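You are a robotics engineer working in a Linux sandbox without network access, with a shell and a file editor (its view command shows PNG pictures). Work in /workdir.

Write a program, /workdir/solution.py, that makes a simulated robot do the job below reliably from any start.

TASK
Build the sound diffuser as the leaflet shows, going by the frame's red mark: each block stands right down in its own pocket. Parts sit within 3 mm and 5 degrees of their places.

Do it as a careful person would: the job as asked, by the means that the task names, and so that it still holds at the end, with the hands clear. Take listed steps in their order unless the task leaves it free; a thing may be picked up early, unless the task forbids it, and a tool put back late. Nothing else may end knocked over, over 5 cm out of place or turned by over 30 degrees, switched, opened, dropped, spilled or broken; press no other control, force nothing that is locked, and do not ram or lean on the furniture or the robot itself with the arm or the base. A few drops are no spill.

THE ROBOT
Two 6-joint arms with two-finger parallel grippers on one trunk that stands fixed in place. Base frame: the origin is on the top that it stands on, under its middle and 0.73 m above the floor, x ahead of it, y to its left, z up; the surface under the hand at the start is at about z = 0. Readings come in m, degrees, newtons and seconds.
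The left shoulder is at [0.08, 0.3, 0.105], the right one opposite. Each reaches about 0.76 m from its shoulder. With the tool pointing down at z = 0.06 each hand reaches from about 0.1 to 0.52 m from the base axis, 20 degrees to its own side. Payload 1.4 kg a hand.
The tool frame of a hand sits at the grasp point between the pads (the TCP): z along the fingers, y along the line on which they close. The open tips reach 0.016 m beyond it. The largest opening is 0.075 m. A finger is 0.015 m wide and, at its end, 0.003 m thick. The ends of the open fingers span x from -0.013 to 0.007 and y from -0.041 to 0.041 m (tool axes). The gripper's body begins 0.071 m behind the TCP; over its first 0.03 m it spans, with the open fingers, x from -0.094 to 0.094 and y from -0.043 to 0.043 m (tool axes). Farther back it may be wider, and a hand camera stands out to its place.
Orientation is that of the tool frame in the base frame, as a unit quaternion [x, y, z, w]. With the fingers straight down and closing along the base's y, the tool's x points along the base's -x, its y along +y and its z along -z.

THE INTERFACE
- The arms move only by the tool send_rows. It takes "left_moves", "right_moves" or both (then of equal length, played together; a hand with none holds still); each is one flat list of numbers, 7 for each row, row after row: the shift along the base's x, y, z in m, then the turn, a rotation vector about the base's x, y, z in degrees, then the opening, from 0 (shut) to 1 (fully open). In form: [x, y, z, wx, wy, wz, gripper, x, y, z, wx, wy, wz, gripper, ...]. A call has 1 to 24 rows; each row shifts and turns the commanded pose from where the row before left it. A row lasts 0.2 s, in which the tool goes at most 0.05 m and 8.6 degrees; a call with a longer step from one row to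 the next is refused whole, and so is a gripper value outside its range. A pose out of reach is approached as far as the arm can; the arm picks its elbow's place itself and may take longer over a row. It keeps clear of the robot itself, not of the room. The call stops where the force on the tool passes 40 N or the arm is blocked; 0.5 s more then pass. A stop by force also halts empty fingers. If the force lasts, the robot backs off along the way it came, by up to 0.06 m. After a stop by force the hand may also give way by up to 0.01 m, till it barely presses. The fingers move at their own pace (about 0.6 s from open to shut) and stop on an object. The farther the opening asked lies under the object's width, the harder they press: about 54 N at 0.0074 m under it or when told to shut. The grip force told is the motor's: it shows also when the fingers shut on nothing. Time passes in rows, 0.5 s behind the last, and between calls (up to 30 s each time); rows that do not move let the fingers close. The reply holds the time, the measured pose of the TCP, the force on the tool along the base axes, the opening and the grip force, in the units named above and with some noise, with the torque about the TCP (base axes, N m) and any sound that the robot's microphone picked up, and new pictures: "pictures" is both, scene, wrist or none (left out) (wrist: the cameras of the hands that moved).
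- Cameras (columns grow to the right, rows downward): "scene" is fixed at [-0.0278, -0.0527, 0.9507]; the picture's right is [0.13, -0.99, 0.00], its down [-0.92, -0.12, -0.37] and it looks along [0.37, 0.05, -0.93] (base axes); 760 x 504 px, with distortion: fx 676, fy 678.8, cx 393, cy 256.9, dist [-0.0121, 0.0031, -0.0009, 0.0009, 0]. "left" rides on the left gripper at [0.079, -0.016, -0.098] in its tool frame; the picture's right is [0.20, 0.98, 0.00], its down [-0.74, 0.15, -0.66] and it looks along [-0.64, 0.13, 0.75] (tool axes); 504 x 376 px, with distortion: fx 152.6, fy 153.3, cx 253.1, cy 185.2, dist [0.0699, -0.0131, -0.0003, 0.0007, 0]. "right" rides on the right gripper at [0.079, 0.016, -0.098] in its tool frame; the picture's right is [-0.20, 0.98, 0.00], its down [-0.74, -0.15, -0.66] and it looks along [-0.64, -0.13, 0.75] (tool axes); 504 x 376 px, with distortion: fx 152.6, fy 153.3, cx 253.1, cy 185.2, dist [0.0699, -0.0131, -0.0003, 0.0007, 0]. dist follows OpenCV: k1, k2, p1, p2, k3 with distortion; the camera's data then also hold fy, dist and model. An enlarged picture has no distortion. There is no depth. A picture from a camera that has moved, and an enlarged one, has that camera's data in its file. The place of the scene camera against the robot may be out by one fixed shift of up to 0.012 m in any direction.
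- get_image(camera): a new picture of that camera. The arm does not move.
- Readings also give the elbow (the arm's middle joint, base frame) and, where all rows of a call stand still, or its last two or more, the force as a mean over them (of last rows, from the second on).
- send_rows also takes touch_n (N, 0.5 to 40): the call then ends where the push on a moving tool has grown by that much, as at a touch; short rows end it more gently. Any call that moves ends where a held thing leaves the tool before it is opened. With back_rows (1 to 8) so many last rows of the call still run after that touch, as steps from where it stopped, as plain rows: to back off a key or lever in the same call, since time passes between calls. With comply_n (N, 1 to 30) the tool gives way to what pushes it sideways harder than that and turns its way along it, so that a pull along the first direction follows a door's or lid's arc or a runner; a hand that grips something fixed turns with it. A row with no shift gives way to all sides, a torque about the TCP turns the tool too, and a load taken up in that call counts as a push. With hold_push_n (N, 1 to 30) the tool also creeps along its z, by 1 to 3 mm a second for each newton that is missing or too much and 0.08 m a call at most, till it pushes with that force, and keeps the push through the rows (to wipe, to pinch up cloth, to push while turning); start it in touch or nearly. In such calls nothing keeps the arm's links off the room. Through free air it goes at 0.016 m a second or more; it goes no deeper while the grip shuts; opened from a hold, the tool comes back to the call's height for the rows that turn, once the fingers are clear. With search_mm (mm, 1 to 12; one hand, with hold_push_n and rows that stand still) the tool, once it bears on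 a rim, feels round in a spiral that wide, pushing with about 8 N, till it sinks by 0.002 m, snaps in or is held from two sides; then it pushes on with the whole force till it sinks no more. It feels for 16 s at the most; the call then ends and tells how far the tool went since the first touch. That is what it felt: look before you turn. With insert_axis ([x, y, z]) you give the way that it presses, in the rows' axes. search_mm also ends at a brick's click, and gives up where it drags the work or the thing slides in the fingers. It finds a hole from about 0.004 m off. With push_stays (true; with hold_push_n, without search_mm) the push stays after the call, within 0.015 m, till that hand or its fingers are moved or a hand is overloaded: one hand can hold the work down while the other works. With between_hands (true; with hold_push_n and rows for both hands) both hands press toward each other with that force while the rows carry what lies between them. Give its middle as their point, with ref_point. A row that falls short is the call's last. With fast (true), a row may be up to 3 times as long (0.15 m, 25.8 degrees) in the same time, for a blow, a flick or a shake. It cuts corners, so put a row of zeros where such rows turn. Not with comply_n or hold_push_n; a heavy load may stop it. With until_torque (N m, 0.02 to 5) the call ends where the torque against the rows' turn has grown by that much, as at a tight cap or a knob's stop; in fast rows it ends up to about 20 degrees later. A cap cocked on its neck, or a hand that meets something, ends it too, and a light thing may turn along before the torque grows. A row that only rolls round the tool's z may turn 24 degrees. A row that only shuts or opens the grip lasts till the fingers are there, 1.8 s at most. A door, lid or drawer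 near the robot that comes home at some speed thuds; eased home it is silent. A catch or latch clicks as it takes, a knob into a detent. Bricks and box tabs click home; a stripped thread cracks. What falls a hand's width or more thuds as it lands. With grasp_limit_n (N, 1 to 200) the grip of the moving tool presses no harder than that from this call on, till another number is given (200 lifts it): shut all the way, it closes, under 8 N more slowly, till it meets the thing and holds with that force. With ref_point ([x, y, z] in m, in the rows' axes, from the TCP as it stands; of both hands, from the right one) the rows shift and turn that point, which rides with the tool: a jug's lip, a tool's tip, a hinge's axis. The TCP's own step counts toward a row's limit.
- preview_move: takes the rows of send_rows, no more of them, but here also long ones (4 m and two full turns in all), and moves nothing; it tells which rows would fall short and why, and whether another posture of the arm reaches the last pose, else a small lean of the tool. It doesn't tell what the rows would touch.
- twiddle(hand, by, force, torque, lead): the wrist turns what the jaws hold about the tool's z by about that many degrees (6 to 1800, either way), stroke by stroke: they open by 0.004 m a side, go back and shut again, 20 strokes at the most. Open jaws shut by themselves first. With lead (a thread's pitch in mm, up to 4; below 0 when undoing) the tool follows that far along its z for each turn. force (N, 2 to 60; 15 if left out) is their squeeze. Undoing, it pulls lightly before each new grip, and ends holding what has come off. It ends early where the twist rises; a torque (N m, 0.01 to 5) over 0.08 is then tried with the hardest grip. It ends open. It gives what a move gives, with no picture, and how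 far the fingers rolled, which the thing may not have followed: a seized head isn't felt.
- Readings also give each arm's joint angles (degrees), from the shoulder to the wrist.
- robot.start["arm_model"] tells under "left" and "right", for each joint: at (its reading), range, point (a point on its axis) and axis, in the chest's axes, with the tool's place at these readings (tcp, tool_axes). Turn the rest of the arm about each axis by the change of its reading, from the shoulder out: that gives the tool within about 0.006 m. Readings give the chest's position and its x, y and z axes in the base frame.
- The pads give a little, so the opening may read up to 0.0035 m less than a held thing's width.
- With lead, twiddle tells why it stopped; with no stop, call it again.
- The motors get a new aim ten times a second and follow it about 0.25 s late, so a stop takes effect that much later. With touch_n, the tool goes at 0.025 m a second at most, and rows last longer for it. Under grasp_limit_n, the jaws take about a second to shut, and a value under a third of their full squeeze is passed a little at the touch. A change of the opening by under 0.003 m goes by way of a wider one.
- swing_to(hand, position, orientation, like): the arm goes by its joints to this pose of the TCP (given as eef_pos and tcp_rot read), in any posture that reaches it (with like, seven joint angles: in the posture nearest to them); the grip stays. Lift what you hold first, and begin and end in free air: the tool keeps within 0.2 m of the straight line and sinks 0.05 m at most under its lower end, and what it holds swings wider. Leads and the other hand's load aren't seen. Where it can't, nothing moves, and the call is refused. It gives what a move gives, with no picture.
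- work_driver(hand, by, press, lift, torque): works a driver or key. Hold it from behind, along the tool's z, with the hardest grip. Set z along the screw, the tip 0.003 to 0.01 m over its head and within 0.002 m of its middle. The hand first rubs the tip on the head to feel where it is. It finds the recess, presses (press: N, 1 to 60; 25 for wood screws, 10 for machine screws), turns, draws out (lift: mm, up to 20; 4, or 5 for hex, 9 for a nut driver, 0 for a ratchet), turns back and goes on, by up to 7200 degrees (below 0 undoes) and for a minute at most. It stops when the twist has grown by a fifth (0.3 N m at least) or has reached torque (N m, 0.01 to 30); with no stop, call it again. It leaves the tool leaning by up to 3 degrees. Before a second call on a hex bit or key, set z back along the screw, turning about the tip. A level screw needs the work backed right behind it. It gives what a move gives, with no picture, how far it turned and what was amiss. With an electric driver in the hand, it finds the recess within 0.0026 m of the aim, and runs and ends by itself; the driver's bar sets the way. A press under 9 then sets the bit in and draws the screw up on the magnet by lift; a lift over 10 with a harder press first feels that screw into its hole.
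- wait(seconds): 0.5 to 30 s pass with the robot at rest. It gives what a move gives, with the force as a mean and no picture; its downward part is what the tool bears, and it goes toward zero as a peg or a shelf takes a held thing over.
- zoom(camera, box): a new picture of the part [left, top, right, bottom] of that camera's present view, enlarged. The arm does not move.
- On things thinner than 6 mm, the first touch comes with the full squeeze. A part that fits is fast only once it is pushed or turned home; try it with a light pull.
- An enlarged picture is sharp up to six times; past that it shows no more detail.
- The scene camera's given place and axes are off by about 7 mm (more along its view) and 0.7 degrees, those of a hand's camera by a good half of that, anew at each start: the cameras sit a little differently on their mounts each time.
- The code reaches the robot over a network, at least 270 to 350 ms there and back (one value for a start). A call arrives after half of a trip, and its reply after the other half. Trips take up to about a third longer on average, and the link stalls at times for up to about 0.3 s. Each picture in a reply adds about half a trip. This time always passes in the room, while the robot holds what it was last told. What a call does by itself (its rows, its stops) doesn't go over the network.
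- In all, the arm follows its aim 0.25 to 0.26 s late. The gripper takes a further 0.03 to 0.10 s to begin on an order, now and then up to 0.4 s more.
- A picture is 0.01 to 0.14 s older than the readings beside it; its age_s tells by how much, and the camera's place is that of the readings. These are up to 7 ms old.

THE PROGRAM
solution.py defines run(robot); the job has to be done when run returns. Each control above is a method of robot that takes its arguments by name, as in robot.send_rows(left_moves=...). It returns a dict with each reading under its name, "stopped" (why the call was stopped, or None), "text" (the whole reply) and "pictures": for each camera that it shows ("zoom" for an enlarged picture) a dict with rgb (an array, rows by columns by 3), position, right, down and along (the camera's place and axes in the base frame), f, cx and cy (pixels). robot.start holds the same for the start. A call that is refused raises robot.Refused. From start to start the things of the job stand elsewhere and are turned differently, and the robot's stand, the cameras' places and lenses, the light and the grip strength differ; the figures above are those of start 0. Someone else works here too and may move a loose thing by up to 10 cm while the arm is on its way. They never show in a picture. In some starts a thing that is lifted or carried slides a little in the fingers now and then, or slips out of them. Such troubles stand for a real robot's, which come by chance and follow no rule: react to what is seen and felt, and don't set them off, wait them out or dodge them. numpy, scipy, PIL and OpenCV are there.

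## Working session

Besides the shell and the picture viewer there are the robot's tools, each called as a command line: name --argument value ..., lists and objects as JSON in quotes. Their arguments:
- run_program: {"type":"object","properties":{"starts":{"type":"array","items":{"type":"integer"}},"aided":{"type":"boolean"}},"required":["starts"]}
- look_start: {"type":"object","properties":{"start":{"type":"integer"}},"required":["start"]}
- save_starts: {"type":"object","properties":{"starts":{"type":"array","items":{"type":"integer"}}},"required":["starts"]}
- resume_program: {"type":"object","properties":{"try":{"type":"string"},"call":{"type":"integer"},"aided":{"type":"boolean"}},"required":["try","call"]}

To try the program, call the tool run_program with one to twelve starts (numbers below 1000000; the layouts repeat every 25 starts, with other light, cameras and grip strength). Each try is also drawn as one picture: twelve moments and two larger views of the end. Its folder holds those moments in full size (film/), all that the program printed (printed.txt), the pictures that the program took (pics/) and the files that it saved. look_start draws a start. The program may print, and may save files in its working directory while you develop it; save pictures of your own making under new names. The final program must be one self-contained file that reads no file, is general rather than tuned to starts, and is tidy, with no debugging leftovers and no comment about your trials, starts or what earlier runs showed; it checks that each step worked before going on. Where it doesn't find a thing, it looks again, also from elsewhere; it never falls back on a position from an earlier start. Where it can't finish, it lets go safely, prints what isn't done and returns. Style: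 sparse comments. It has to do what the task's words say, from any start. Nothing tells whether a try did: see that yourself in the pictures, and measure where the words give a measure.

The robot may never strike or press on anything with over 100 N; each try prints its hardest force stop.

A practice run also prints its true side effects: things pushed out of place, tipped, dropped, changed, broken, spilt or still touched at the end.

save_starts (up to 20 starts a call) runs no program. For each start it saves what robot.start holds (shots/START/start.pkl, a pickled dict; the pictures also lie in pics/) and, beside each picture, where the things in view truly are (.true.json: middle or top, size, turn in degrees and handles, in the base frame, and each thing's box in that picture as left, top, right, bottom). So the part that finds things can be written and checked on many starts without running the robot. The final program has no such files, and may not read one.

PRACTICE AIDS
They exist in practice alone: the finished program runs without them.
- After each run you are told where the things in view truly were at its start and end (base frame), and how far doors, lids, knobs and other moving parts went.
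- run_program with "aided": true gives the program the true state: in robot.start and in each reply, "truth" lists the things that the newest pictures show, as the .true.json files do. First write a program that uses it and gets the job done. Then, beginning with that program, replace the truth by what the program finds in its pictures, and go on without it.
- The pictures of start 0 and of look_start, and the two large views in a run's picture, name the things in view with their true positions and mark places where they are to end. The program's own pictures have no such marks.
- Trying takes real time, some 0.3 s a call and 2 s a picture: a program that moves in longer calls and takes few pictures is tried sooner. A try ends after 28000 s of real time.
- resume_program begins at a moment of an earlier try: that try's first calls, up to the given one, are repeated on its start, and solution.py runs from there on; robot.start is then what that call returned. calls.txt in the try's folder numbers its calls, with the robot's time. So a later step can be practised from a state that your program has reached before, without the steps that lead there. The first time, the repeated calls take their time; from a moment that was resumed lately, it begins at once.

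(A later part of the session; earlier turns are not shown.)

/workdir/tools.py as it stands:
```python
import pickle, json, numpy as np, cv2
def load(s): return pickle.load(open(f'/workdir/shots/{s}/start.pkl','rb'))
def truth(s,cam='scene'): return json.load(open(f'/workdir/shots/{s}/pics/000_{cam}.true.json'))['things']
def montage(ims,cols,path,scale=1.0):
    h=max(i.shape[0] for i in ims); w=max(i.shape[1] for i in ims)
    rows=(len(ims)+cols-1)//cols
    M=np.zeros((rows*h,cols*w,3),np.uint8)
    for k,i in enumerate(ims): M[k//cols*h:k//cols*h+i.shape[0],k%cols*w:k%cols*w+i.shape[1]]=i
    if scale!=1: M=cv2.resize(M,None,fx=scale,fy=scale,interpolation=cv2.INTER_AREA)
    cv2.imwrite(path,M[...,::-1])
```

run_program --starts '[0]' --aided true

```text
start 0: the program ran to its end; ended at 38 s after 20 calls; force stops 1, the hardest at 40 N; side effects: none; picture: runs/004_start0/film.png
truly, at the start (base frame, m): diffuser frame middle [0.275, 0.037, 0.016], turned -89.0 degrees; short block middle [0.177, -0.158, 0.015], turned -58.0 degrees; short block middle [0.113, 0.113, 0.015], turned -77.0 degrees; short block middle [0.413, 0.343, 0.015], turned -94.0 degrees; short block middle [0.436, 0.119, 0.015], turned -107.0 degrees; medium block middle [0.458, -0.029, 0.028], turned -91.0 degrees; medium block middle [0.394, -0.152, 0.028], turned -103.0 degrees; medium block middle [0.157, 0.288, 0.028], turned -114.0 degrees; medium block middle [0.312, -0.253, 0.028], turned -77.0 degrees; long block middle [0.474, -0.106, 0.04], turned 72.0 degrees; long block middle [0.316, 0.208, 0.04], turned -95.0 degrees; long block middle [0.323, 0.301, 0.04], turned -107.0 degrees; long block middle [0.393, -0.256, 0.04], turned -102.0 degrees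; extra long block middle [0.482, -0.246, 0.053], turned -96.0 degrees; extra long block middle [0.231, -0.254, 0.053], turned -70.0 degrees; extra long block middle [0.448, 0.197, 0.053], turned 27.0 degrees
truly, at the end (base frame, m): diffuser frame middle [0.266, -0.023, 0.016], turned -31.0 degrees; short block middle [0.177, -0.158, 0.015], turned -58.0 degrees; short block middle [0.112, 0.113, 0.015], turned -81.0 degrees; short block middle [0.413, 0.343, 0.015], turned -94.0 degrees; short block middle [0.436, 0.119, 0.015], turned -107.0 degrees; medium block middle [0.458, -0.029, 0.028], turned -91.0 degrees; medium block middle [0.394, -0.152, 0.028], turned -103.0 degrees; medium block middle [0.157, 0.288, 0.028], turned -114.0 degrees; medium block middle [0.312, -0.253, 0.028], turned -77.0 degrees; long block middle [0.474, -0.106, 0.04], turned 72.0 degrees; long block middle [0.316, 0.208, 0.04], turned -95.0 degrees; long block middle [0.323, 0.301, 0.04], turned -107.0 degrees; long block middle [0.393, -0.256, 0.04], turned -102.0 degrees; extra long block middle [0.482, -0.246, 0.053], turned -96.0 degrees; extra long block middle [0.231, -0.254, 0.053], turned -70.0 degrees; extra long block middle [0.448, 0.197, 0.053], turned 27.0 degrees

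right_gripper_force: 0.2
right_joint angles: [0.3, 24.0, 0.0, 69.4, 87.9, 89.8, 0.3]
right_elbow: [0.1871, -0.299, 0.3462]
right hand out of reach, approached as far as the arm can: row 2 (row 2: joint 4 at its end (1 is at the shoulder); short by 0.035 m and 0.0 degrees)
right joints allow a turn about the tool's z of: [120.0, -120.0]
chest position: [-0.0001, 0.0, 0.1049]
chest axes: [[1.0, 0.0, 0.0], [0.0, 1.0, 0.0], [0.0, 0.0, 1.0]]
2.45 times; it has an f, cx and cy of its own
{'position': array([-0.0278, -0.0527,  0.9507]), 'right': array([ 0.1307, -0.9914,  0.    ]), 'down': array([-0.9199, -0.1213, -0.3729]), 'along': array([ 0.3697,  0.0488, -0.9279]), 'f': 1654.7, 'cx': 400.1, 'cy': 643.4, 'age_s': 0.059}
a left [0.33 0.04 0.2 ] 0 -> [ 31.3  -4.8 -94.4] [-0.5  0.8 -0.2] [-0.5, 1.1, -0.2] 5.8 None
b left [0.3  0.04 0.12] 0 -> [ 36.5  -4.1 -84.1] [-0.3  1.3 -0.1] [-1.0, 0.8, -0.6] 7.5 stopped in row 4 (left hand): the force on the tool passed its limit at 40 N (the readings are from after the stop); the commanded pose is now the measured one
{'position': array([0.2604, 0.0208, 0.1342]), 'right': array([-0.2002,  0.9797, -0.0039]), 'down': array([0.753 , 0.1565, 0.6392]), 'along': array([ 0.6267,  0.125 , -0.7692]), 'f': 317.4, 'cx': 254.4, 'cy': 326.0, 'age_s': 0.026}
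c left [0.28  0.04  0.075] 0 -> [ 53.8  -6.1 -40. ] [-2.3 -3.7 -0.1] [4.7, 0.5, 21.1] 9.8 None
d left [0.28  0.04  0.075] 0 -> [ 52.5   5.  -41.5] [ 0.1 -3.7 -0.2] [2.9, 3.1, 20.5] 12.0 None
e left [0.28  0.04  0.075] 0 -> [ 51.6  -2.7 -41.4] [-1.5 -3.4 -1. ] [2.8, 2.0, 20.6] 13.9 None
f left [0.28 0.04 0.16] -45 -> [ 36.4  -4.4 -84.2] [0.5 0.8 0.2] [2.7, -2.4, 0.8] 16.4 None
g left [0.28 0.04 0.16] -90 -> [ 36.3  -4.8 -86.2] [1.3 0.5 0.3] [0.7, -0.8, 0.0] 19.0 None
h left [0.28 0.04 0.16] -135 -> [ 36.9  -4.5 -85.5] [ 1.2 -0.4  0.2] [0.3, 0.7, 0.1] 21.6 None
i left [0.28 0.04 0.16] 0 -> [ 37.   -4.1 -85.9] [-0.1  1.4 -0.5] [1.2, -1.4, -0.4] 26.4 None
 left [0.35 0.3  0.25] 0 -> [ 29.3 -26.9 -92.8] [-0.2  0.7  0.1] [-3.2, 0.1, -1.8] 29.0 None
j right [0.3  0.04 0.2 ] 0 -> [ 39.1 -28.1 -95.3] [0.6 0.7 0.1] [-1.7, -1.1, -1.0] 31.6 None
k right [0.3  0.04 0.12] 0 -> [ 38.9 -27.3 -81.8] [0.9 0.5 0. ] [0.7, 0.5, 6.2] 33.5 None
l right [0.28 0.04 0.16] 90 -> [ 39.1 -26.4 -96.8] [-0.6  0.6 -0.5] [-0.7, -0.5, 0.6] 37.3 None
right hand would fall short: row 1 (row 1: joint 4 at its end (1 is at the shoulder); short by 0.337 m and 0.0 degrees; no clear posture reaches the last pose from here)
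```

```bash
cd /workdir; ls runs/004_start0 runs/004_start0/*/ | head -90 | tr '\n' ' '; head -c 1500 runs/004_start0/calls.txt; python3 -c "
from tools import *
L=pickle.load(open('runs/004_start0/log.pkl','rb'))
D={t:r for t,r in L}
print([(t,{k:v['rgb'].shape for k,v in (r.get('pictures') or {}).items()}) for t,r in L])
print(D['a'].keys()); print(D['a']['text'])
montage([D['zs']['pictures']['zoom']['rgb'],D['zl']['pictures']['zoom']['rgb'],D['a']['pictures']['left']['rgb'],D['zb']['pictures']['zoom']['rgb']],2,'tmp/a.png')
"
```

```text
runs/004_start0: calls.txt film film.png log.pkl pics printed.txt solution.py  runs/004_start0/film/: 00_0s.png 01_6s.png 02_6s.png 03_12s.png 04_19s.png 05_19s.png 06_26s.png 07_26s.png 08_32s.png 09_37s.png 10_37s.png 11_38s.png  runs/004_start0/pics/: 000_left.json 000_left.png 000_right.json 000_right.png 000_scene.json 000_scene.png 003_zoom.json 003_zoom.png 004_zoom.json 004_zoom.png 005_left.json 005_left.png 007_left.json 007_left.png 008_zoom.json 008_zoom.png 009_left.json 009_left.png 010_zoom.json 010_zoom.png 011_left.json 011_left.png 011_scene.json 011_scene.png 012_left.json 012_left.png 013_left.json 013_left.png 014_left.json 014_left.png 016_left.json 016_left.png 017_left.json 017_left.png 020_right.json 020_right.png 022_right.json 022_right.png 023_right.json 023_right.png 1 1.1 s send_rows
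2 2.2 s send_rows
3 2.6 s zoom
4 3.0 s zoom
5 5.8 s send_rows
6 7.5 s send_rows
7 8.0 s zoom
8 9.8 s send_rows
9 10.2 s zoom
10 12.0 s send_rows
11 13.9 s send_rows
12 16.4 s send_rows
13 19.0 s send_rows
14 21.6 s send_rows
15 26.4 s send_rows
16 29.0 s send_rows
17 31.6 s send_rows
18 33.5 s send_rows
19 37.3 s send_rows
20 37.7 s preview_move
[('', {}), ('', {}), ('zs', {'zoom': (505, 760, 3)}), ('zl', {'zoom': (505, 760, 3)}), ('a', {'left': (376, 504, 3)}), ('b', {'left': (376, 504, 3)}), ('zb', {'zoom': (376, 504, 3)}), ('c', {'left': (376, 504, 3)}), ('zc', {'zoom': (376, 504, 3)}), ('d', {'scene': (504, 760, 3), 'left': (376, 504, 3)}), ('e', {'left': (376, 504, 3)}), ('f', {'left': (376, 504, 3)}), ('g', {'left': (376, 504, 3)}), ('h', {'left': (376, 504, 3)}), ('i', {'left': (376, 504, 3)}), ('', {}), ('j', {'right': (376, 504, 3)}), ('k', {'right': (376, 504, 3)}), ('l', {'right': (376, 504, 3)})]
dict_keys(['stopped', 'text', 'time', 'left_eef_pos', 'left_tcp_rot', 'left_ft_force', 'left_mean force', 'left_ft_torque', 'left_finger_gap', 'left_gripper_force', 'left_joint angles', 'left_elbow', 'right_eef_pos', 'right_tcp_rot', 'right_ft_force', 'right_mean force', 'right_ft_torque', 'right_finger_gap', 'right_gripper_force', 'right_joint angles', 'right_elbow', "left joints allow a turn about the tool's z of", 'chest position', 'chest axes', 'truth', 'pictures'])
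time: 5.8
left_eef_pos: [0.3613, 0.0352, 0.1056]
left_tcp_rot: [0.002, 1.0, -0.004, -0.007]
left_ft_force: [-0.5, 1.1, -0.2]
left_mean force: [-2.13, 1.2, -1.04]
left_ft_torque: [-0.03, -0.01, 0.01]
left_finger_gap: 0.0749
left_gripper_force: 0.0
left_joint angles: [37.2, 39.2, 0.0, 56.4, 84.7, 89.1, 37.0]
left_elbow: [0.2092, 0.187, 0.3101]
right_eef_pos: [0.3861, -0.2971, 0.1523]
right_tcp_rot: [0.0, 1.0, 0.002, -0.01]
right_ft_force: [-0.2, -0.7, -0.4]
right_mean force: [-0.2, -0.07, -0.22]
right_ft_torque: [-0.03, 0.0, 0.05]
right_finger_gap: 0.0749
right_gripper_force: 0.1
right_joint angles: [0.3, 24.0, 0.0, 69.4, 87.9, 89.8, 0.3]
right_elbow: [0.1871, -0.299, 0.3462]
left joints allow a turn about the tool's z of: [160.0, -80.0]
chest position: [-0.0001, 0.0, 0.1049]
chest axes: [[1.0, 0.0, 0.0], [0.0, 1.0, 0.0], [0.0, 0.0, 1.0]]
```

View /workdir/tmp/a.png

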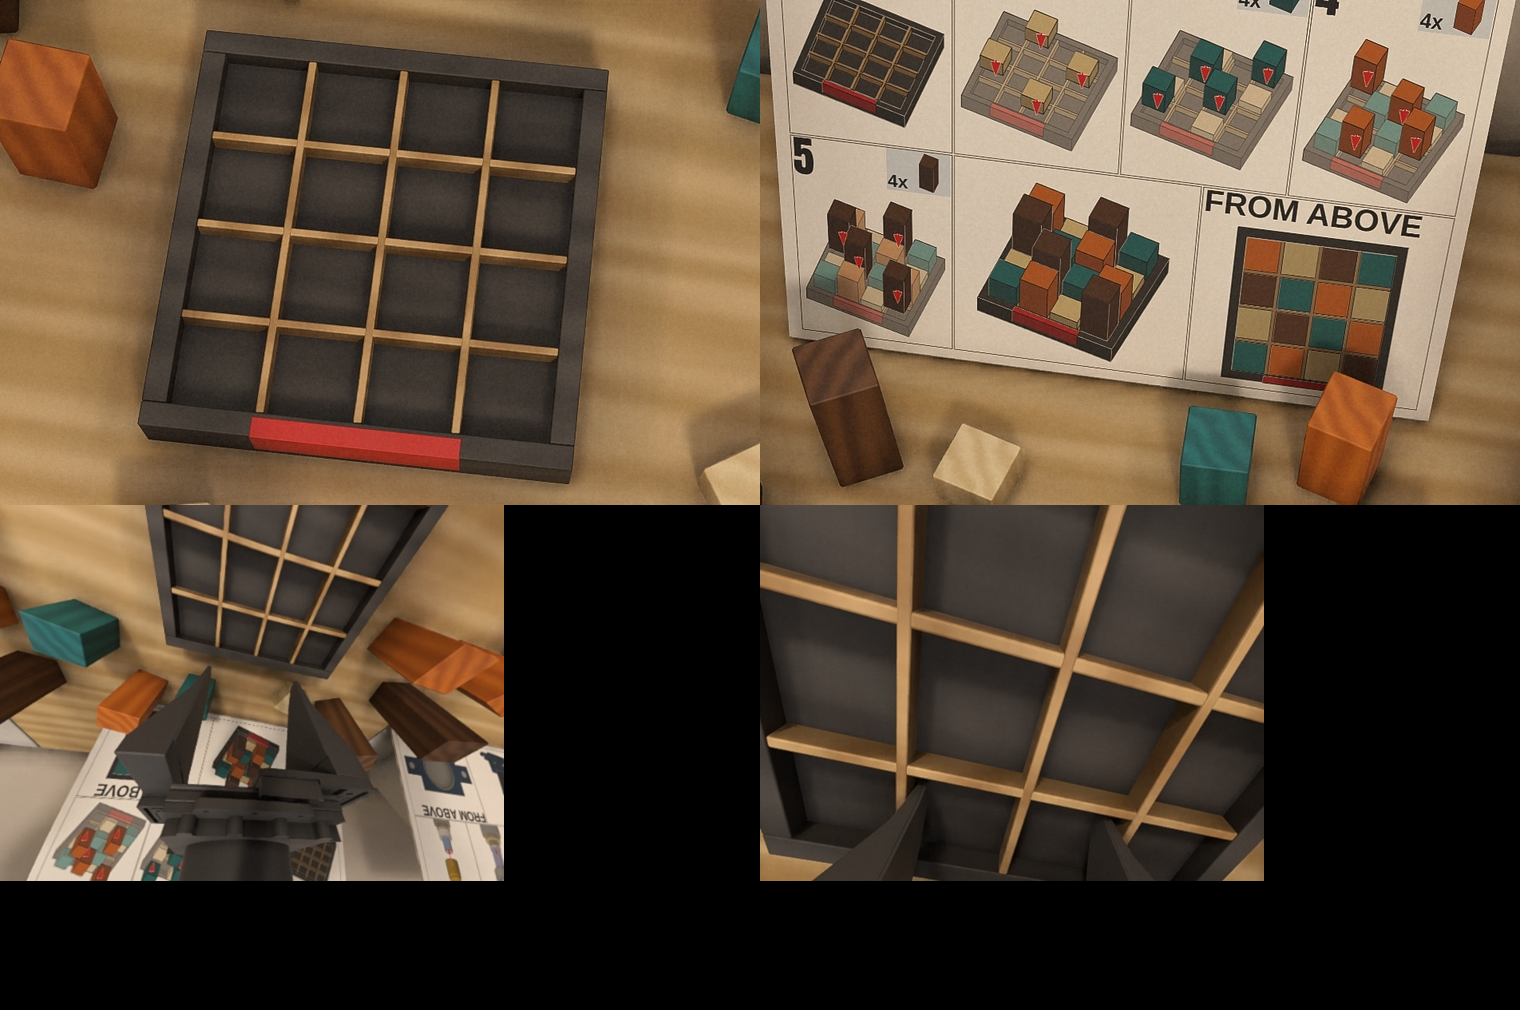

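View /workdir/runs/004_start0/film.png

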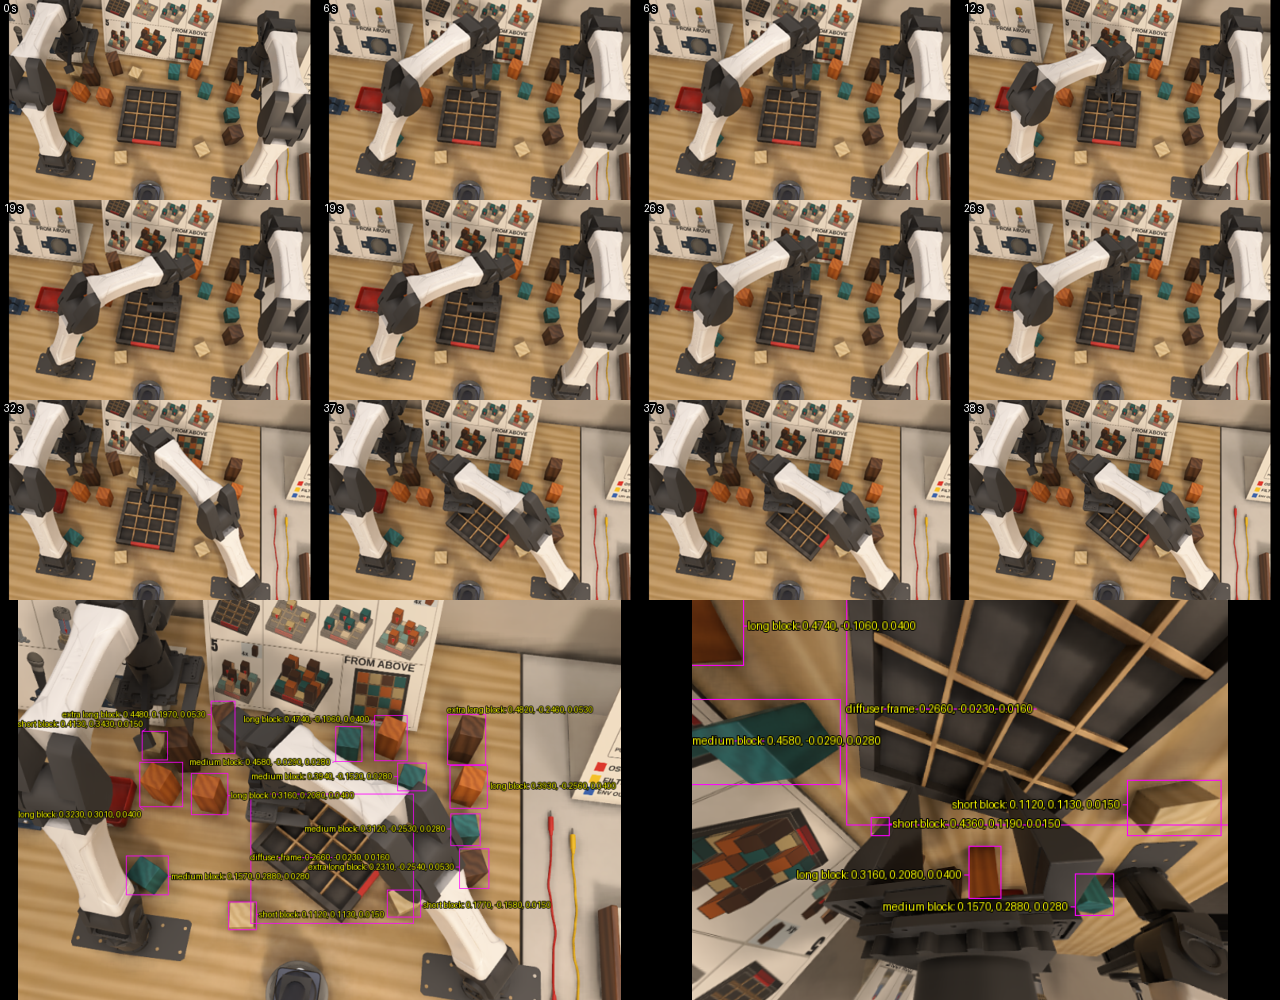

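```bash
cd /workdir; mkdir -p src; cat > src/kin.py <<'E'
import math

import cv2
import numpy as np
from scipy import ndimage
from scipy.spatial.transform import Rotation

RAD = math.pi / 180
HANDS = ("left", "right")


# ---------------------------------------------------------------- poses

def pose(R=None, p=(0, 0, 0)):
    T = np.eye(4)
    if R is not None:
        T[:3, :3] = R
    T[:3, 3] = p
    return T


def inv(T):
    return pose(T[:3, :3].T, -T[:3, :3].T @ T[:3, 3])


def apply(T, pts):
    return np.asarray(pts) @ T[:3, :3].T + T[:3, 3]


def rot(v):
    return cv2.Rodrigues(np.asarray(v, float))[0]


def rotvec(R):
    return Rotation.from_matrix(R[:3, :3]).as_rotvec()


def rot_z(a):
    c, s = math.cos(a), math.sin(a)
    return np.array([[c, -s, 0], [s, c, 0], [0, 0, 1.0]])


def rot_y(a):
    c, s = math.cos(a), math.sin(a)
    return np.array([[c, 0, s], [0, 1.0, 0], [-s, 0, c]])


def rot_x(a):
    c, s = math.cos(a), math.sin(a)
    return np.array([[1.0, 0, 0], [0, c, -s], [0, s, c]])


def shifted(T, d):
    return pose(T[:3, :3], T[:3, 3] + d)


def yaw_of(T):
    return math.atan2(T[1, 0], T[0, 0])


def wrap(a, period=2 * math.pi):
    return (a + period / 2) % period - period / 2


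def tool_axes(yaw, lean):
    """Fingers down, closing across the heading yaw, the tips leaning ahead by lean."""
    return rot_z(yaw) @ rot_y(math.pi - lean)


def blend(A, B, t):
    return pose(rot(t * rotvec(B[:3, :3] @ A[:3, :3].T)) @ A[:3, :3], A[:3, 3] + t * (B[:3, 3] - A[:3, 3]))


def apart(A, B):
    return np.linalg.norm(A[:3, 3] - B[:3, 3]), np.linalg.norm(rotvec(A[:3, :3] @ B[:3, :3].T))


# ---------------------------------------------------------------- arm kinematics

class Kinematics:
    """Joints: base yaw, three pitches, the wrist's side tilt and its roll."""
    LOW = np.array([-140, -88, 2, -88, -88, -118]) * RAD
    HIGH = np.array([140, 118, 175, 88, 88, 118]) * RAD

    def __init__(self, model, chest):
        pts = np.array(model["point"]) + chest
        at = np.array(model["at"]) * RAD
        axes = np.array(model["tool_axes"])
        self.base = pts[0, :2]
        self.offset = np.linalg.norm(pts[1, :2] - self.base)
        self.height = pts[1, 2]
        self.upper = np.linalg.norm(pts[3] - pts[1])
        fore = pts[4] - pts[3]
        self.fore = np.linalg.norm(fore)
        self.bend = math.acos(fore[2] / self.fore) - at[1] - at[3]
        side = np.array(model["axis"][5])
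        wrist = pts[5] + side * ((pts[6] - pts[5]) @ side)
        self.neck = np.linalg.norm(wrist - pts[4])
        self.tcp = axes @ (np.array(model["tcp"]) + chest - wrist) * [1, 0, 1]

    def links(self, q):
        """Shoulder, elbow, the forearm's end and the wrist's centre."""
        angles = (q[1], q[1] + q[2] + self.bend, q[1] + q[2] + q[3])
        r, z = [self.offset], [self.height]
        for length, a in zip((self.upper, self.fore, self.neck), angles):
            r.append(r[-1] + length * math.sin(a))
            z.append(z[-1] + length * math.cos(a))
        r = np.array(r)
        return np.c_[self.base[0] + r * math.cos(q[0]), self.base[1] + r * math.sin(q[0]), z]

    def forward(self, q):
        R = rot_z(q[0]) @ rot_y(q[1] + q[2] + q[3]) @ rot_x(q[4]) @ rot_z(q[5])
        return pose(R, self.links(q)[3] + R @ self.tcp)

    def inverse(self, T):
        R = T[:3, :3]
        w = T[:3, 3] - R @ self.tcp
        dx, dy = w[0] - self.base[0], w[1] - self.base[1]
        yaw = math.atan2(dy, dx)
        M = rot_z(-yaw) @ R
        pitch = math.atan2(M[0, 2], M[2, 2]) % (2 * math.pi)
        r = math.hypot(dx, dy) - self.offset - self.neck * math.sin(pitch)
        z = w[2] - self.height - self.neck * math.cos(pitch)
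        c = (r * r + z * z - self.upper ** 2 - self.fore ** 2) / (2 * self.upper * self.fore)
        if abs(c) > 0.985:
            return None
        elbow = math.acos(c)
        lift = math.atan2(r, z) - math.atan2(self.fore * math.sin(elbow), self.upper + self.fore * c)
        elbow -= self.bend
        return np.array([yaw, lift, elbow, pitch - lift - elbow,
                         -math.asin(min(1, max(-1, M[1, 2]))), math.atan2(M[1, 0], M[1, 1])])

    def margin(self, T):
        """The least room that any joint has left at this pose, in radians."""
        q = self.inverse(T)
        return -1.0 if q is None else min((q - self.LOW).min(), (self.HIGH - q).min())
E
cat > t1.py <<'E'
from tools import *
exec(open('src/kin.py').read())
np.set_printoptions(precision=4,suppress=True,linewidth=200)
d=load(0)
K={h:Kinematics(d['arm_model'][h],d['chest position']) for h in HANDS}
print(vars(K['left']));print(vars(K['right']))
L=pickle.load(open('runs/004_start0/log.pkl','rb'))
for t,r in L[4:]:
    if 'left_eef_pos' not in r: continue
    h='right' if t in 'jkl' else 'left'
    T=pose(Rotation.from_quat(r[h+'_tcp_rot']).as_matrix(),r[h+'_eef_pos'])
    q=K[h].inverse(T); print(t,h,np.round(q/RAD,1),r[h+'_joint angles'],np.abs(K[h].forward(q)-T).max()<1e-9)
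k=K['left']
for rel in (0,45,90):
  for lean in (0,10,20,30,40):
    row=[]
    for rad in np.arange(.1,.66,.05):
        zs=[z for z in np.arange(0,.5,.005) if k.margin(pose(tool_axes(rel*RAD,lean*RAD),[.06+rad,.3,z]))>3*RAD]
        row.append('%.2f:%.2f-%.2f'%(rad,min(zs),max(zs)) if zs else '%.2f:    -    '%rad)
    print(rel,lean,' '.join(row))
E
python3 t1.py
```

```text
{'base': array([0.0599, 0.3   ]), 'offset': np.float64(0.020000249998437525), 'height': np.float64(0.1049), 'upper': np.float64(0.26400662870465963), 'fore': np.float64(0.25220495633512036), 'bend': np.float64(-0.24006467894435124), 'neck': np.float64(0.07390289065641238), 'tcp': array([ 0.044 , -0.    ,  0.1664])}
{'base': array([ 0.0599, -0.3   ]), 'offset': np.float64(0.020000249998437525), 'height': np.float64(0.1049), 'upper': np.float64(0.26399429918087247), 'fore': np.float64(0.2523186477452667), 'bend': np.float64(-0.24031139436879778), 'neck': np.float64(0.07405235369124324), 'tcp': array([0.044 , 0.    , 0.1663])}
a left [-37.2  39.3  56.2  84.8   0.8 -36.9] [37.2, 39.2, 0.0, 56.4, 84.7, 89.1, 37.0] True
b left [-39.1  34.8  79.6  66.4   1.1 -38.9] [39.0, 34.8, 0.0, 79.7, 66.3, 88.9, 39.0] True
c left [-40.2  29.7  87.1  58.9  -0.6 -40.1] [40.2, 29.6, 0.0, 87.2, 58.9, 90.7, 40.2] True
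d left [-39.9  29.4  87.8  60.   -2.4 -39.6] [39.9, 29.4, 0.0, 87.9, 59.9, 92.4, 39.6] True
e left [-40.3  29.7  87.5  59.3  -1.1 -39.2] [40.3, 29.7, 0.0, 87.4, 59.3, 91.1, 39.2] True
f left [-45.6  33.1  73.1  74.7   0.3  -0.9] [45.7, 33.1, 0.0, 73.0, 74.8, 89.8, 0.9] True
g left [-50.5  30.9  77.1  73.4  -0.4  39.2] [50.5, 30.9, 0.0, 77.1, 73.4, 90.4, -39.3] True
h left [-53.1  23.4  87.9  69.4  -1.   81.8] [53.1, 23.4, 0.0, 88.0, 69.3, 91.0, -81.8] True
i left [-40.9  30.3  77.9  72.8   1.  -40.4] [40.9, 30.3, 0.0, 77.9, 72.8, 89.0, 40.3] True
 right [ 0.4 23.9 69.6 87.6 -0.2  0.4] [0.4, 23.9, 0.0, 69.6, 87.7, 89.8, 0.4] True
j right [43.7 43.6 49.1 87.4 -0.9 43.5] [43.6, 43.7, 0.0, 49.0, 87.5, 89.1, 43.5] True
k right [43.7 42.1 66.8 70.8 -1.  43.7] [43.8, 42.1, 0.0, 66.9, 70.7, 89.1, 43.8] True
l right [ 54.   41.   62.9  76.9  -0.1 -35.5] [54.0, 41.0, 0.0, 63.0, 76.8, 89.8, -35.5] True
0 0 0.10:0.00-0.14 0.15:0.00-0.15 0.20:0.00-0.17 0.25:0.00-0.17 0.30:0.00-0.15 0.35:0.00-0.14 0.40:0.00-0.10 0.45:0.00-0.04 0.50:    -     0.55:    -     0.60:    -     0.65:    -    
0 10 0.10:0.00-0.15 0.15:0.00-0.18 0.20:0.00-0.20 0.25:0.00-0.21 0.30:0.00-0.20 0.35:0.00-0.18 0.40:0.00-0.16 0.45:0.00-0.12 0.50:0.00-0.04 0.55:    -     0.60:    -     0.65:    -    
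0 20 0.10:0.00-0.18 0.15:0.00-0.21 0.20:0.00-0.24 0.25:0.00-0.24 0.30:0.00-0.24 0.35:0.00-0.24 0.40:0.00-0.22 0.45:0.00-0.18 0.50:0.00-0.13 0.55:0.00-0.02 0.60:    -     0.65:    -    
0 30 0.10:0.00-0.21 0.15:0.00-0.25 0.20:0.00-0.28 0.25:0.00-0.29 0.30:0.00-0.29 0.35:0.00-0.29 0.40:0.00-0.28 0.45:0.00-0.24 0.50:0.00-0.20 0.55:0.00-0.12 0.60:0.00-0.00 0.65:    -    
0 40 0.10:0.04-0.24 0.15:0.00-0.29 0.20:0.00-0.32 0.25:0.00-0.34 0.30:0.00-0.35 0.35:0.00-0.34 0.40:0.00-0.33 0.45:0.00-0.30 0.50:0.00-0.26 0.55:0.00-0.20 0.60:0.00-0.12 0.65:    -    
45 0 0.10:0.00-0.13 0.15:0.00-0.15 0.20:0.00-0.16 0.25:0.00-0.17 0.30:0.00-0.15 0.35:0.00-0.14 0.40:0.00-0.11 0.45:0.00-0.06 0.50:    -     0.55:    -     0.60:    -     0.65:    -    
45 10 0.10:0.00-0.14 0.15:0.00-0.17 0.20:0.00-0.18 0.25:0.00-0.19 0.30:0.00-0.19 0.35:0.00-0.18 0.40:0.00-0.15 0.45:0.00-0.11 0.50:0.00-0.04 0.55:    -     0.60:    -     0.65:    -    
45 20 0.10:0.00-0.14 0.15:0.00-0.18 0.20:0.00-0.21 0.25:0.00-0.22 0.30:0.00-0.22 0.35:0.00-0.21 0.40:0.00-0.20 0.45:0.00-0.16 0.50:0.00-0.10 0.55:    -     0.60:    -     0.65:    -    
45 30 0.10:0.00-0.12 0.15:0.00-0.19 0.20:0.00-0.23 0.25:0.00-0.24 0.30:0.00-0.25 0.35:0.00-0.24 0.40:0.00-0.24 0.45:0.00-0.21 0.50:0.00-0.16 0.55:0.00-0.07 0.60:    -     0.65:    -    
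45 40 0.10:0.00-0.08 0.15:0.00-0.18 0.20:0.00-0.24 0.25:0.00-0.27 0.30:0.00-0.28 0.35:0.00-0.29 0.40:0.00-0.28 0.45:0.00-0.25 0.50:0.00-0.21 0.55:0.00-0.14 0.60:0.00-0.02 0.65:    -    
90 0 0.10:0.00-0.11 0.15:0.00-0.14 0.20:0.00-0.15 0.25:0.00-0.17 0.30:0.00-0.16 0.35:0.00-0.15 0.40:0.00-0.13 0.45:0.00-0.09 0.50:0.00-0.03 0.55:    -     0.60:    -     0.65:    -    
90 10 0.10:0.00-0.10 0.15:0.00-0.14 0.20:0.00-0.15 0.25:0.00-0.16 0.30:0.00-0.16 0.35:0.00-0.15 0.40:0.00-0.12 0.45:0.00-0.09 0.50:0.00-0.03 0.55:    -     0.60:    -     0.65:    -    
90 20 0.10:0.00-0.09 0.15:0.00-0.12 0.20:0.00-0.14 0.25:0.00-0.15 0.30:0.00-0.15 0.35:0.00-0.14 0.40:0.00-0.12 0.45:0.00-0.09 0.50:0.00-0.02 0.55:    -     0.60:    -     0.65:    -    
90 30 0.10:    -     0.15:0.00-0.10 0.20:0.00-0.12 0.25:0.00-0.14 0.30:0.00-0.14 0.35:0.00-0.13 0.40:0.00-0.11 0.45:0.00-0.07 0.50:0.00-0.01 0.55:    -     0.60:    -     0.65:    -    
90 40 0.10:    -     0.15:    -     0.20:    -     0.25:0.00-0.12 0.30:0.00-0.12 0.35:0.00-0.12 0.40:0.00-0.10 0.45:0.00-0.06 0.50:    -     0.55:    -     0.60:    -     0.65:    -    
```

```bash
cd /workdir; cat > src/probe_base.py <<'E'

import pickle
LOG=[]
class P:
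    def __init__(s,robot):
        s.robot=robot; st=robot.start; s.r=st
        s.K={h:Kinematics(st['arm_model'][h],st['chest position']) for h in HANDS}
        s.cmd={h:s.meas(h) for h in HANDS}
    def meas(s,h): return pose(Rotation.from_quat(s.r[h+'_tcp_rot']).as_matrix(),s.r[h+'_eef_pos'])
    def rec(s,tag,r,h=None):
        LOG.append((tag,h,None if h is None else s.cmd[h].copy(),r)); return r
    def go(s,h,T,g=1,tag='',joint=False,step=.035,still=1,quiet=False,**kw):
        A=s.cmd[h]; K=s.K[h]
        if joint:
            qa,qb=K.inverse(A),K.inverse(T); f=lambda t:K.forward(qa+t*(qb-qa))
        else: f=lambda t:blend(A,T,t)
        n=1
        while True:
            Ts=[f(i/n) for i in range(n+1)]
            if all(apart(a,b)[0]<=step and apart(a,b)[1]<8*RAD for a,b in zip(Ts,Ts[1:])): break
            n+=1
        m=min(K.margin(t) for t in Ts[1:])
        if m<1*RAD: print('SKIP',tag,m/RAD); return None
        rows=[[*(b[:3,3]-a[:3,3]),*(rotvec(b[:3,:3]@a[:3,:3].T)/RAD),g] for a,b in zip(Ts,Ts[1:])]+[[0]*6+[g]]*still
        for i in range(0,len(rows),24):
            k=dict(kw) if i+24>=len(rows) else {}
            s.r=r=s.robot.send_rows(**{h+'_moves':[float(x) for row in rows[i:i+24] for x in row]},**k)
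            if r['stopped'] or 'reach' in r['text']: print('!!',r['stopped'],[l for l in r['text'].split('\n') if 'reach' in l]); break
        s.cmd[h]=s.meas(h) if r['stopped'] else T.copy()
        M=s.meas(h)
        if not quiet: print(tag,h,np.round(T[:3,3],4),'err',np.round((M[:3,3]-T[:3,3])*1000,1),np.round(rotvec(M[:3,:3]@T[:3,:3].T)/RAD,1),'F',r[h+'_ft_force'],'gap',r[h+'_finger_gap'],r['time'])
        return s.rec(tag,r,h)
def TP(x,y,z,yaw=0,lean=0): return pose(tool_axes(yaw*RAD,lean*RAD),[x,y,z])
E
cat > src/p2.py <<'E'
def run(robot):
    p=P(robot)
    for h,sg in(('left',1),('right',-1)):
        M=p.meas(h); p.go(h,TP(M[0,3],M[1,3],.19,0,20))
    p.go('left',TP(.25,.33,.22,10,25))
    p.go('right',TP(.27,-.3,.19,0,15))
    sc=robot.start['pictures']['scene']
    def side(tag):
        c=p.meas('right')@[-.02,0,-.08,1]; d=c[:3]-sc['position']; z=d@sc['along']
        u,v=sc['cx']+sc['f']*(d@sc['right'])/z,sc['cy']+sc['f']*(d@sc['down'])/z
        b=[int(max(0,u-260)),int(max(0,v-175)),int(min(759,u+260)),int(min(503,v+175))]
        p.rec(tag,robot.zoom(camera='scene',box=b),'right')
    for yaw,g in((-24,1),(-24,.56),(66,1),(66,.56),(-110,1),(-110,.56)):
        if p.go('right',TP(.28,-.3,.16,yaw,0),g=g,tag=f'side{yaw}_{g}',still=3): side(f'zside{yaw}_{g}')
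    p.go('right',TP(.27,-.3,.19,0,15))
    for h,sg in(('right',-1),('left',1)):
        p.go(h,TP(.3,.03+sg*.1,.19,-sg*20,20))
        for i,(x,y,z,yaw,lean) in enumerate([(.38,.03,.16,0,20),(.38,.03,.12,0,20),(.38,.03,.12,0,10),(.38,.03,.08,0,5),(.38,.03,.12,-sg*40,10),(.38,.03,.12,-sg*90,10),(.38,.03,.12,-sg*90,25),(.38,.03,.16,0,35),(.38,.03+sg*.04,.12,0,5),(.34,.03+sg*.04,.13,sg*50,0)]):
            if p.go(h,TP(x,y,z,yaw,lean),tag=f'v{i}'):
                p.rec(f'zv{i}',robot.zoom(camera=h,box=[110,0,394,212]),h)
        p.go(h,TP(.36,.03,.13,0,12))
        for d in [(1,0,0)]*5+[(-1,0,0)]*5+[(0,1,0)]*5+[(0,-1,0)]*5+[(0,0,1)]*5+[(0,0,-1)]*5:
            p.go(h,shifted(p.cmd[h],np.array(d)*.001),tag='step')
        p.go(h,TP(.3,.03+sg*.1,.19,-sg*20,20))
        p.go(h,TP(.25,sg*.33,.22,sg*10,25))
    pickle.dump(LOG,open('log.pkl','wb'))
E
cat src/kin.py src/probe_base.py src/p2.py > solution.py
```

```text
(no output)
```

run_program --starts '[3]' --aided true

```text
start 3: the program ran to its end; ended at 161 s after 113 calls; force stops 0; side effects: none; picture: runs/005_start3/film.png
truly, at the start (base frame, m): diffuser frame middle [0.369, 0.029, 0.016], turned -100.0 degrees; short block middle [0.193, -0.081, 0.015], turned 100.0 degrees; short block middle [0.556, 0.283, 0.015], turned 3.0 degrees; short block middle [0.381, 0.193, 0.015], turned -98.0 degrees; medium block middle [0.372, -0.139, 0.028], turned -65.0 degrees; medium block middle [0.268, -0.138, 0.028], turned -117.0 degrees; medium block middle [0.228, 0.272, 0.028], turned -71.0 degrees; medium block middle [0.246, -0.233, 0.028], turned -94.0 degrees; long block middle [0.47, -0.176, 0.04], turned -96.0 degrees; long block middle [0.289, 0.202, 0.04], turned -67.0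 degrees; long block middle [0.331, 0.295, 0.04], turned 21.0 degrees; long block middle [0.376, -0.22, 0.04], turned -100.0 degrees; extra long block middle [0.442, -0.27, 0.053], turned -106.0 degrees; extra long block middle [0.454, 0.196, 0.053], turned -75.0 degrees; extra long block middle [0.401, 0.286, 0.053], turned -77.0 degrees; red patch plug middle [0.357, -0.42, 0.005], turned -105.0 degrees
truly, at the end (base frame, m): diffuser frame middle [0.369, 0.029, 0.016], turned -100.0 degrees; short block middle [0.193, -0.081, 0.015], turned 100.0 degrees; short block middle [0.124, 0.17, 0.015], turned -48.0 degrees; short block middle [0.556, 0.283, 0.015], turned 3.0 degrees; short block middle [0.381, 0.193, 0.015], turned -98.0 degrees; medium block middle [0.372, -0.139, 0.028], turned -65.0 degrees; medium block middle [0.268, -0.138, 0.028], turned -117.0 degrees; medium block middle [0.228, 0.272, 0.028], turned -71.0 degrees; medium block middle [0.246, -0.233, 0.028], turned -94.0 degrees; long block middle [0.47, -0.176, 0.04], turned -96.0 degrees; long block middle [0.289, 0.202, 0.04], turned -67.0 degrees; long block middle [0.331, 0.295, 0.04], turned 21.0 degrees; long block middle [0.376, -0.22, 0.04], turned -100.0 degrees; extra long block middle [0.442, -0.27, 0.053], turned -106.0 degrees; extra long block middle [0.127, -0.072, 0.053], turned 8.0 degrees; extra long block middle [0.454, 0.196, 0.053], turned -75.0 degrees
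75 128.2
step left [0.362 0.03  0.13 ] err [-0.2 -0.4 -1.7] [0.3 0.5 0. ] F [-0.2, -0.8, 0.3] gap 0.075 129.4
step left [0.361 0.03  0.13 ] err [-0.5 -0.1 -2.2] [ 0.4  0.6 -0.1] F [2.1, -0.2, 0.4] gap 0.075 130.6
step left [0.36 0.03 0.13] err [ 0.7  0.  -2.4] [ 0.4  0.6 -0.1] F [1.2, -1.0, -0.2] gap 0.075 131.8
step left [0.36  0.031 0.13 ] err [ 0.6 -1.  -2.4] [ 0.4  0.6 -0.1] F [1.7, -0.2, 0.0] gap 0.075 133.0
step left [0.36  0.032 0.13 ] err [-0.3 -0.8 -2.3] [ 0.4  0.6 -0.1] F [0.6, -1.2, 0.4] gap 0.075 134.3
step left [0.36  0.033 0.13 ] err [-0.2 -0.4 -1.9] [0.3 0.6 0. ] F [0.9, -1.4, 0.8] gap 0.075 135.5
step left [0.36  0.034 0.13 ] err [-0.5 -0.4 -1.5] [0.5 0.6 0. ] F [0.1, -1.4, 0.2] gap 0.075 136.8
step left [0.36  0.035 0.13 ] err [-1.  -0.8 -1.6] [0.5 0.6 0. ] F [-1.3, 2.3, -0.2] gap 0.075 138.1
step left [0.36  0.034 0.13 ] err [-0.4 -0.7 -0.3] [0.3 0.4 0. ] F [0.0, 0.3, -0.2] gap 0.075 139.3
step left [0.36  0.033 0.13 ] err [-0.4  0.  -0.2] [ 0.2  0.4 -0.1] F [-0.2, 0.7, -0.8] gap 0.075 140.5
step left [0.36  0.032 0.13 ] err [0.4 0.4 0.7] [0.1 0.2 0. ] F [-1.7, 1.8, -0.8] gap 0.075 141.7
step left [0.36  0.031 0.13 ] err [ 0.4 -0.1  1.4] [ 0.1  0.1 -0.1] F [-1.0, -0.4, 0.4] gap 0.075 142.9
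step left [0.36 0.03 0.13] err [0.8 0.3 0.6] [ 0.1  0.2 -0.1] F [-1.4, 1.2, -0.4] gap 0.075 144.2
step left [0.36  0.03  0.131] err [0.4 0.  0.2] [0.1 0.2 0. ] F [-0.6, -0.3, -1.3] gap 0.075 145.4
step left [0.36  0.03  0.132] err [ 0.2  0.4 -0.8] [0.1 0.3 0. ] F [-0.4, 0.9, -0.8] gap 0.075 146.6
step left [0.36  0.03  0.133] err [ 0.   0.6 -0.9] [0.2 0.3 0. ] F [0.0, 1.0, 0.0] gap 0.075 147.9
step left [0.36  0.03  0.134] err [ 0.4 -0.3  0.6] [0.  0.2 0. ] F [-0.6, 0.7, 0.0] gap 0.075 149.2
step left [0.36  0.03  0.135] err [0.3 0.1 0.8] [0.  0.2 0. ] F [-1.6, 0.8, -0.2] gap 0.075 150.4
step left [0.36  0.03  0.134] err [0.5 0.1 1.8] [0.  0.2 0. ] F [-0.4, -0.1, -0.2] gap 0.075 151.6
step left [0.36  0.03  0.133] err [0.7 0.1 1.9] [0.  0.2 0. ] F [0.2, 0.6, 0.4] gap 0.075 152.9
step left [0.36  0.03  0.132] err [0.4 0.1 1.4] [-0.   0.2  0.1] F [2.4, -1.5, 0.8] gap 0.075 154.1
step left [0.36  0.03  0.131] err [ 0.3 -0.1  0.1] [0.1 0.2 0. ] F [0.1, -0.3, 0.6] gap 0.075 155.3
step left [0.36 0.03 0.13] err [ 0.   0.1 -0.2] [0.2 0.3 0. ] F [0.4, -0.5, 1.2] gap 0.075 156.5
 left [0.3  0.13 0.19] err [ 1.2  0.9 -1.9] [0.5 0.2 0.2] F [0.3, -0.9, 0.5] gap 0.075 158.3
 left [0.25 0.33 0.22] err [ 1.8 -1.1 -2.5] [0.1 0.2 0.2] F [0.2, 0.3, -1.0] gap 0.075 160.6
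```

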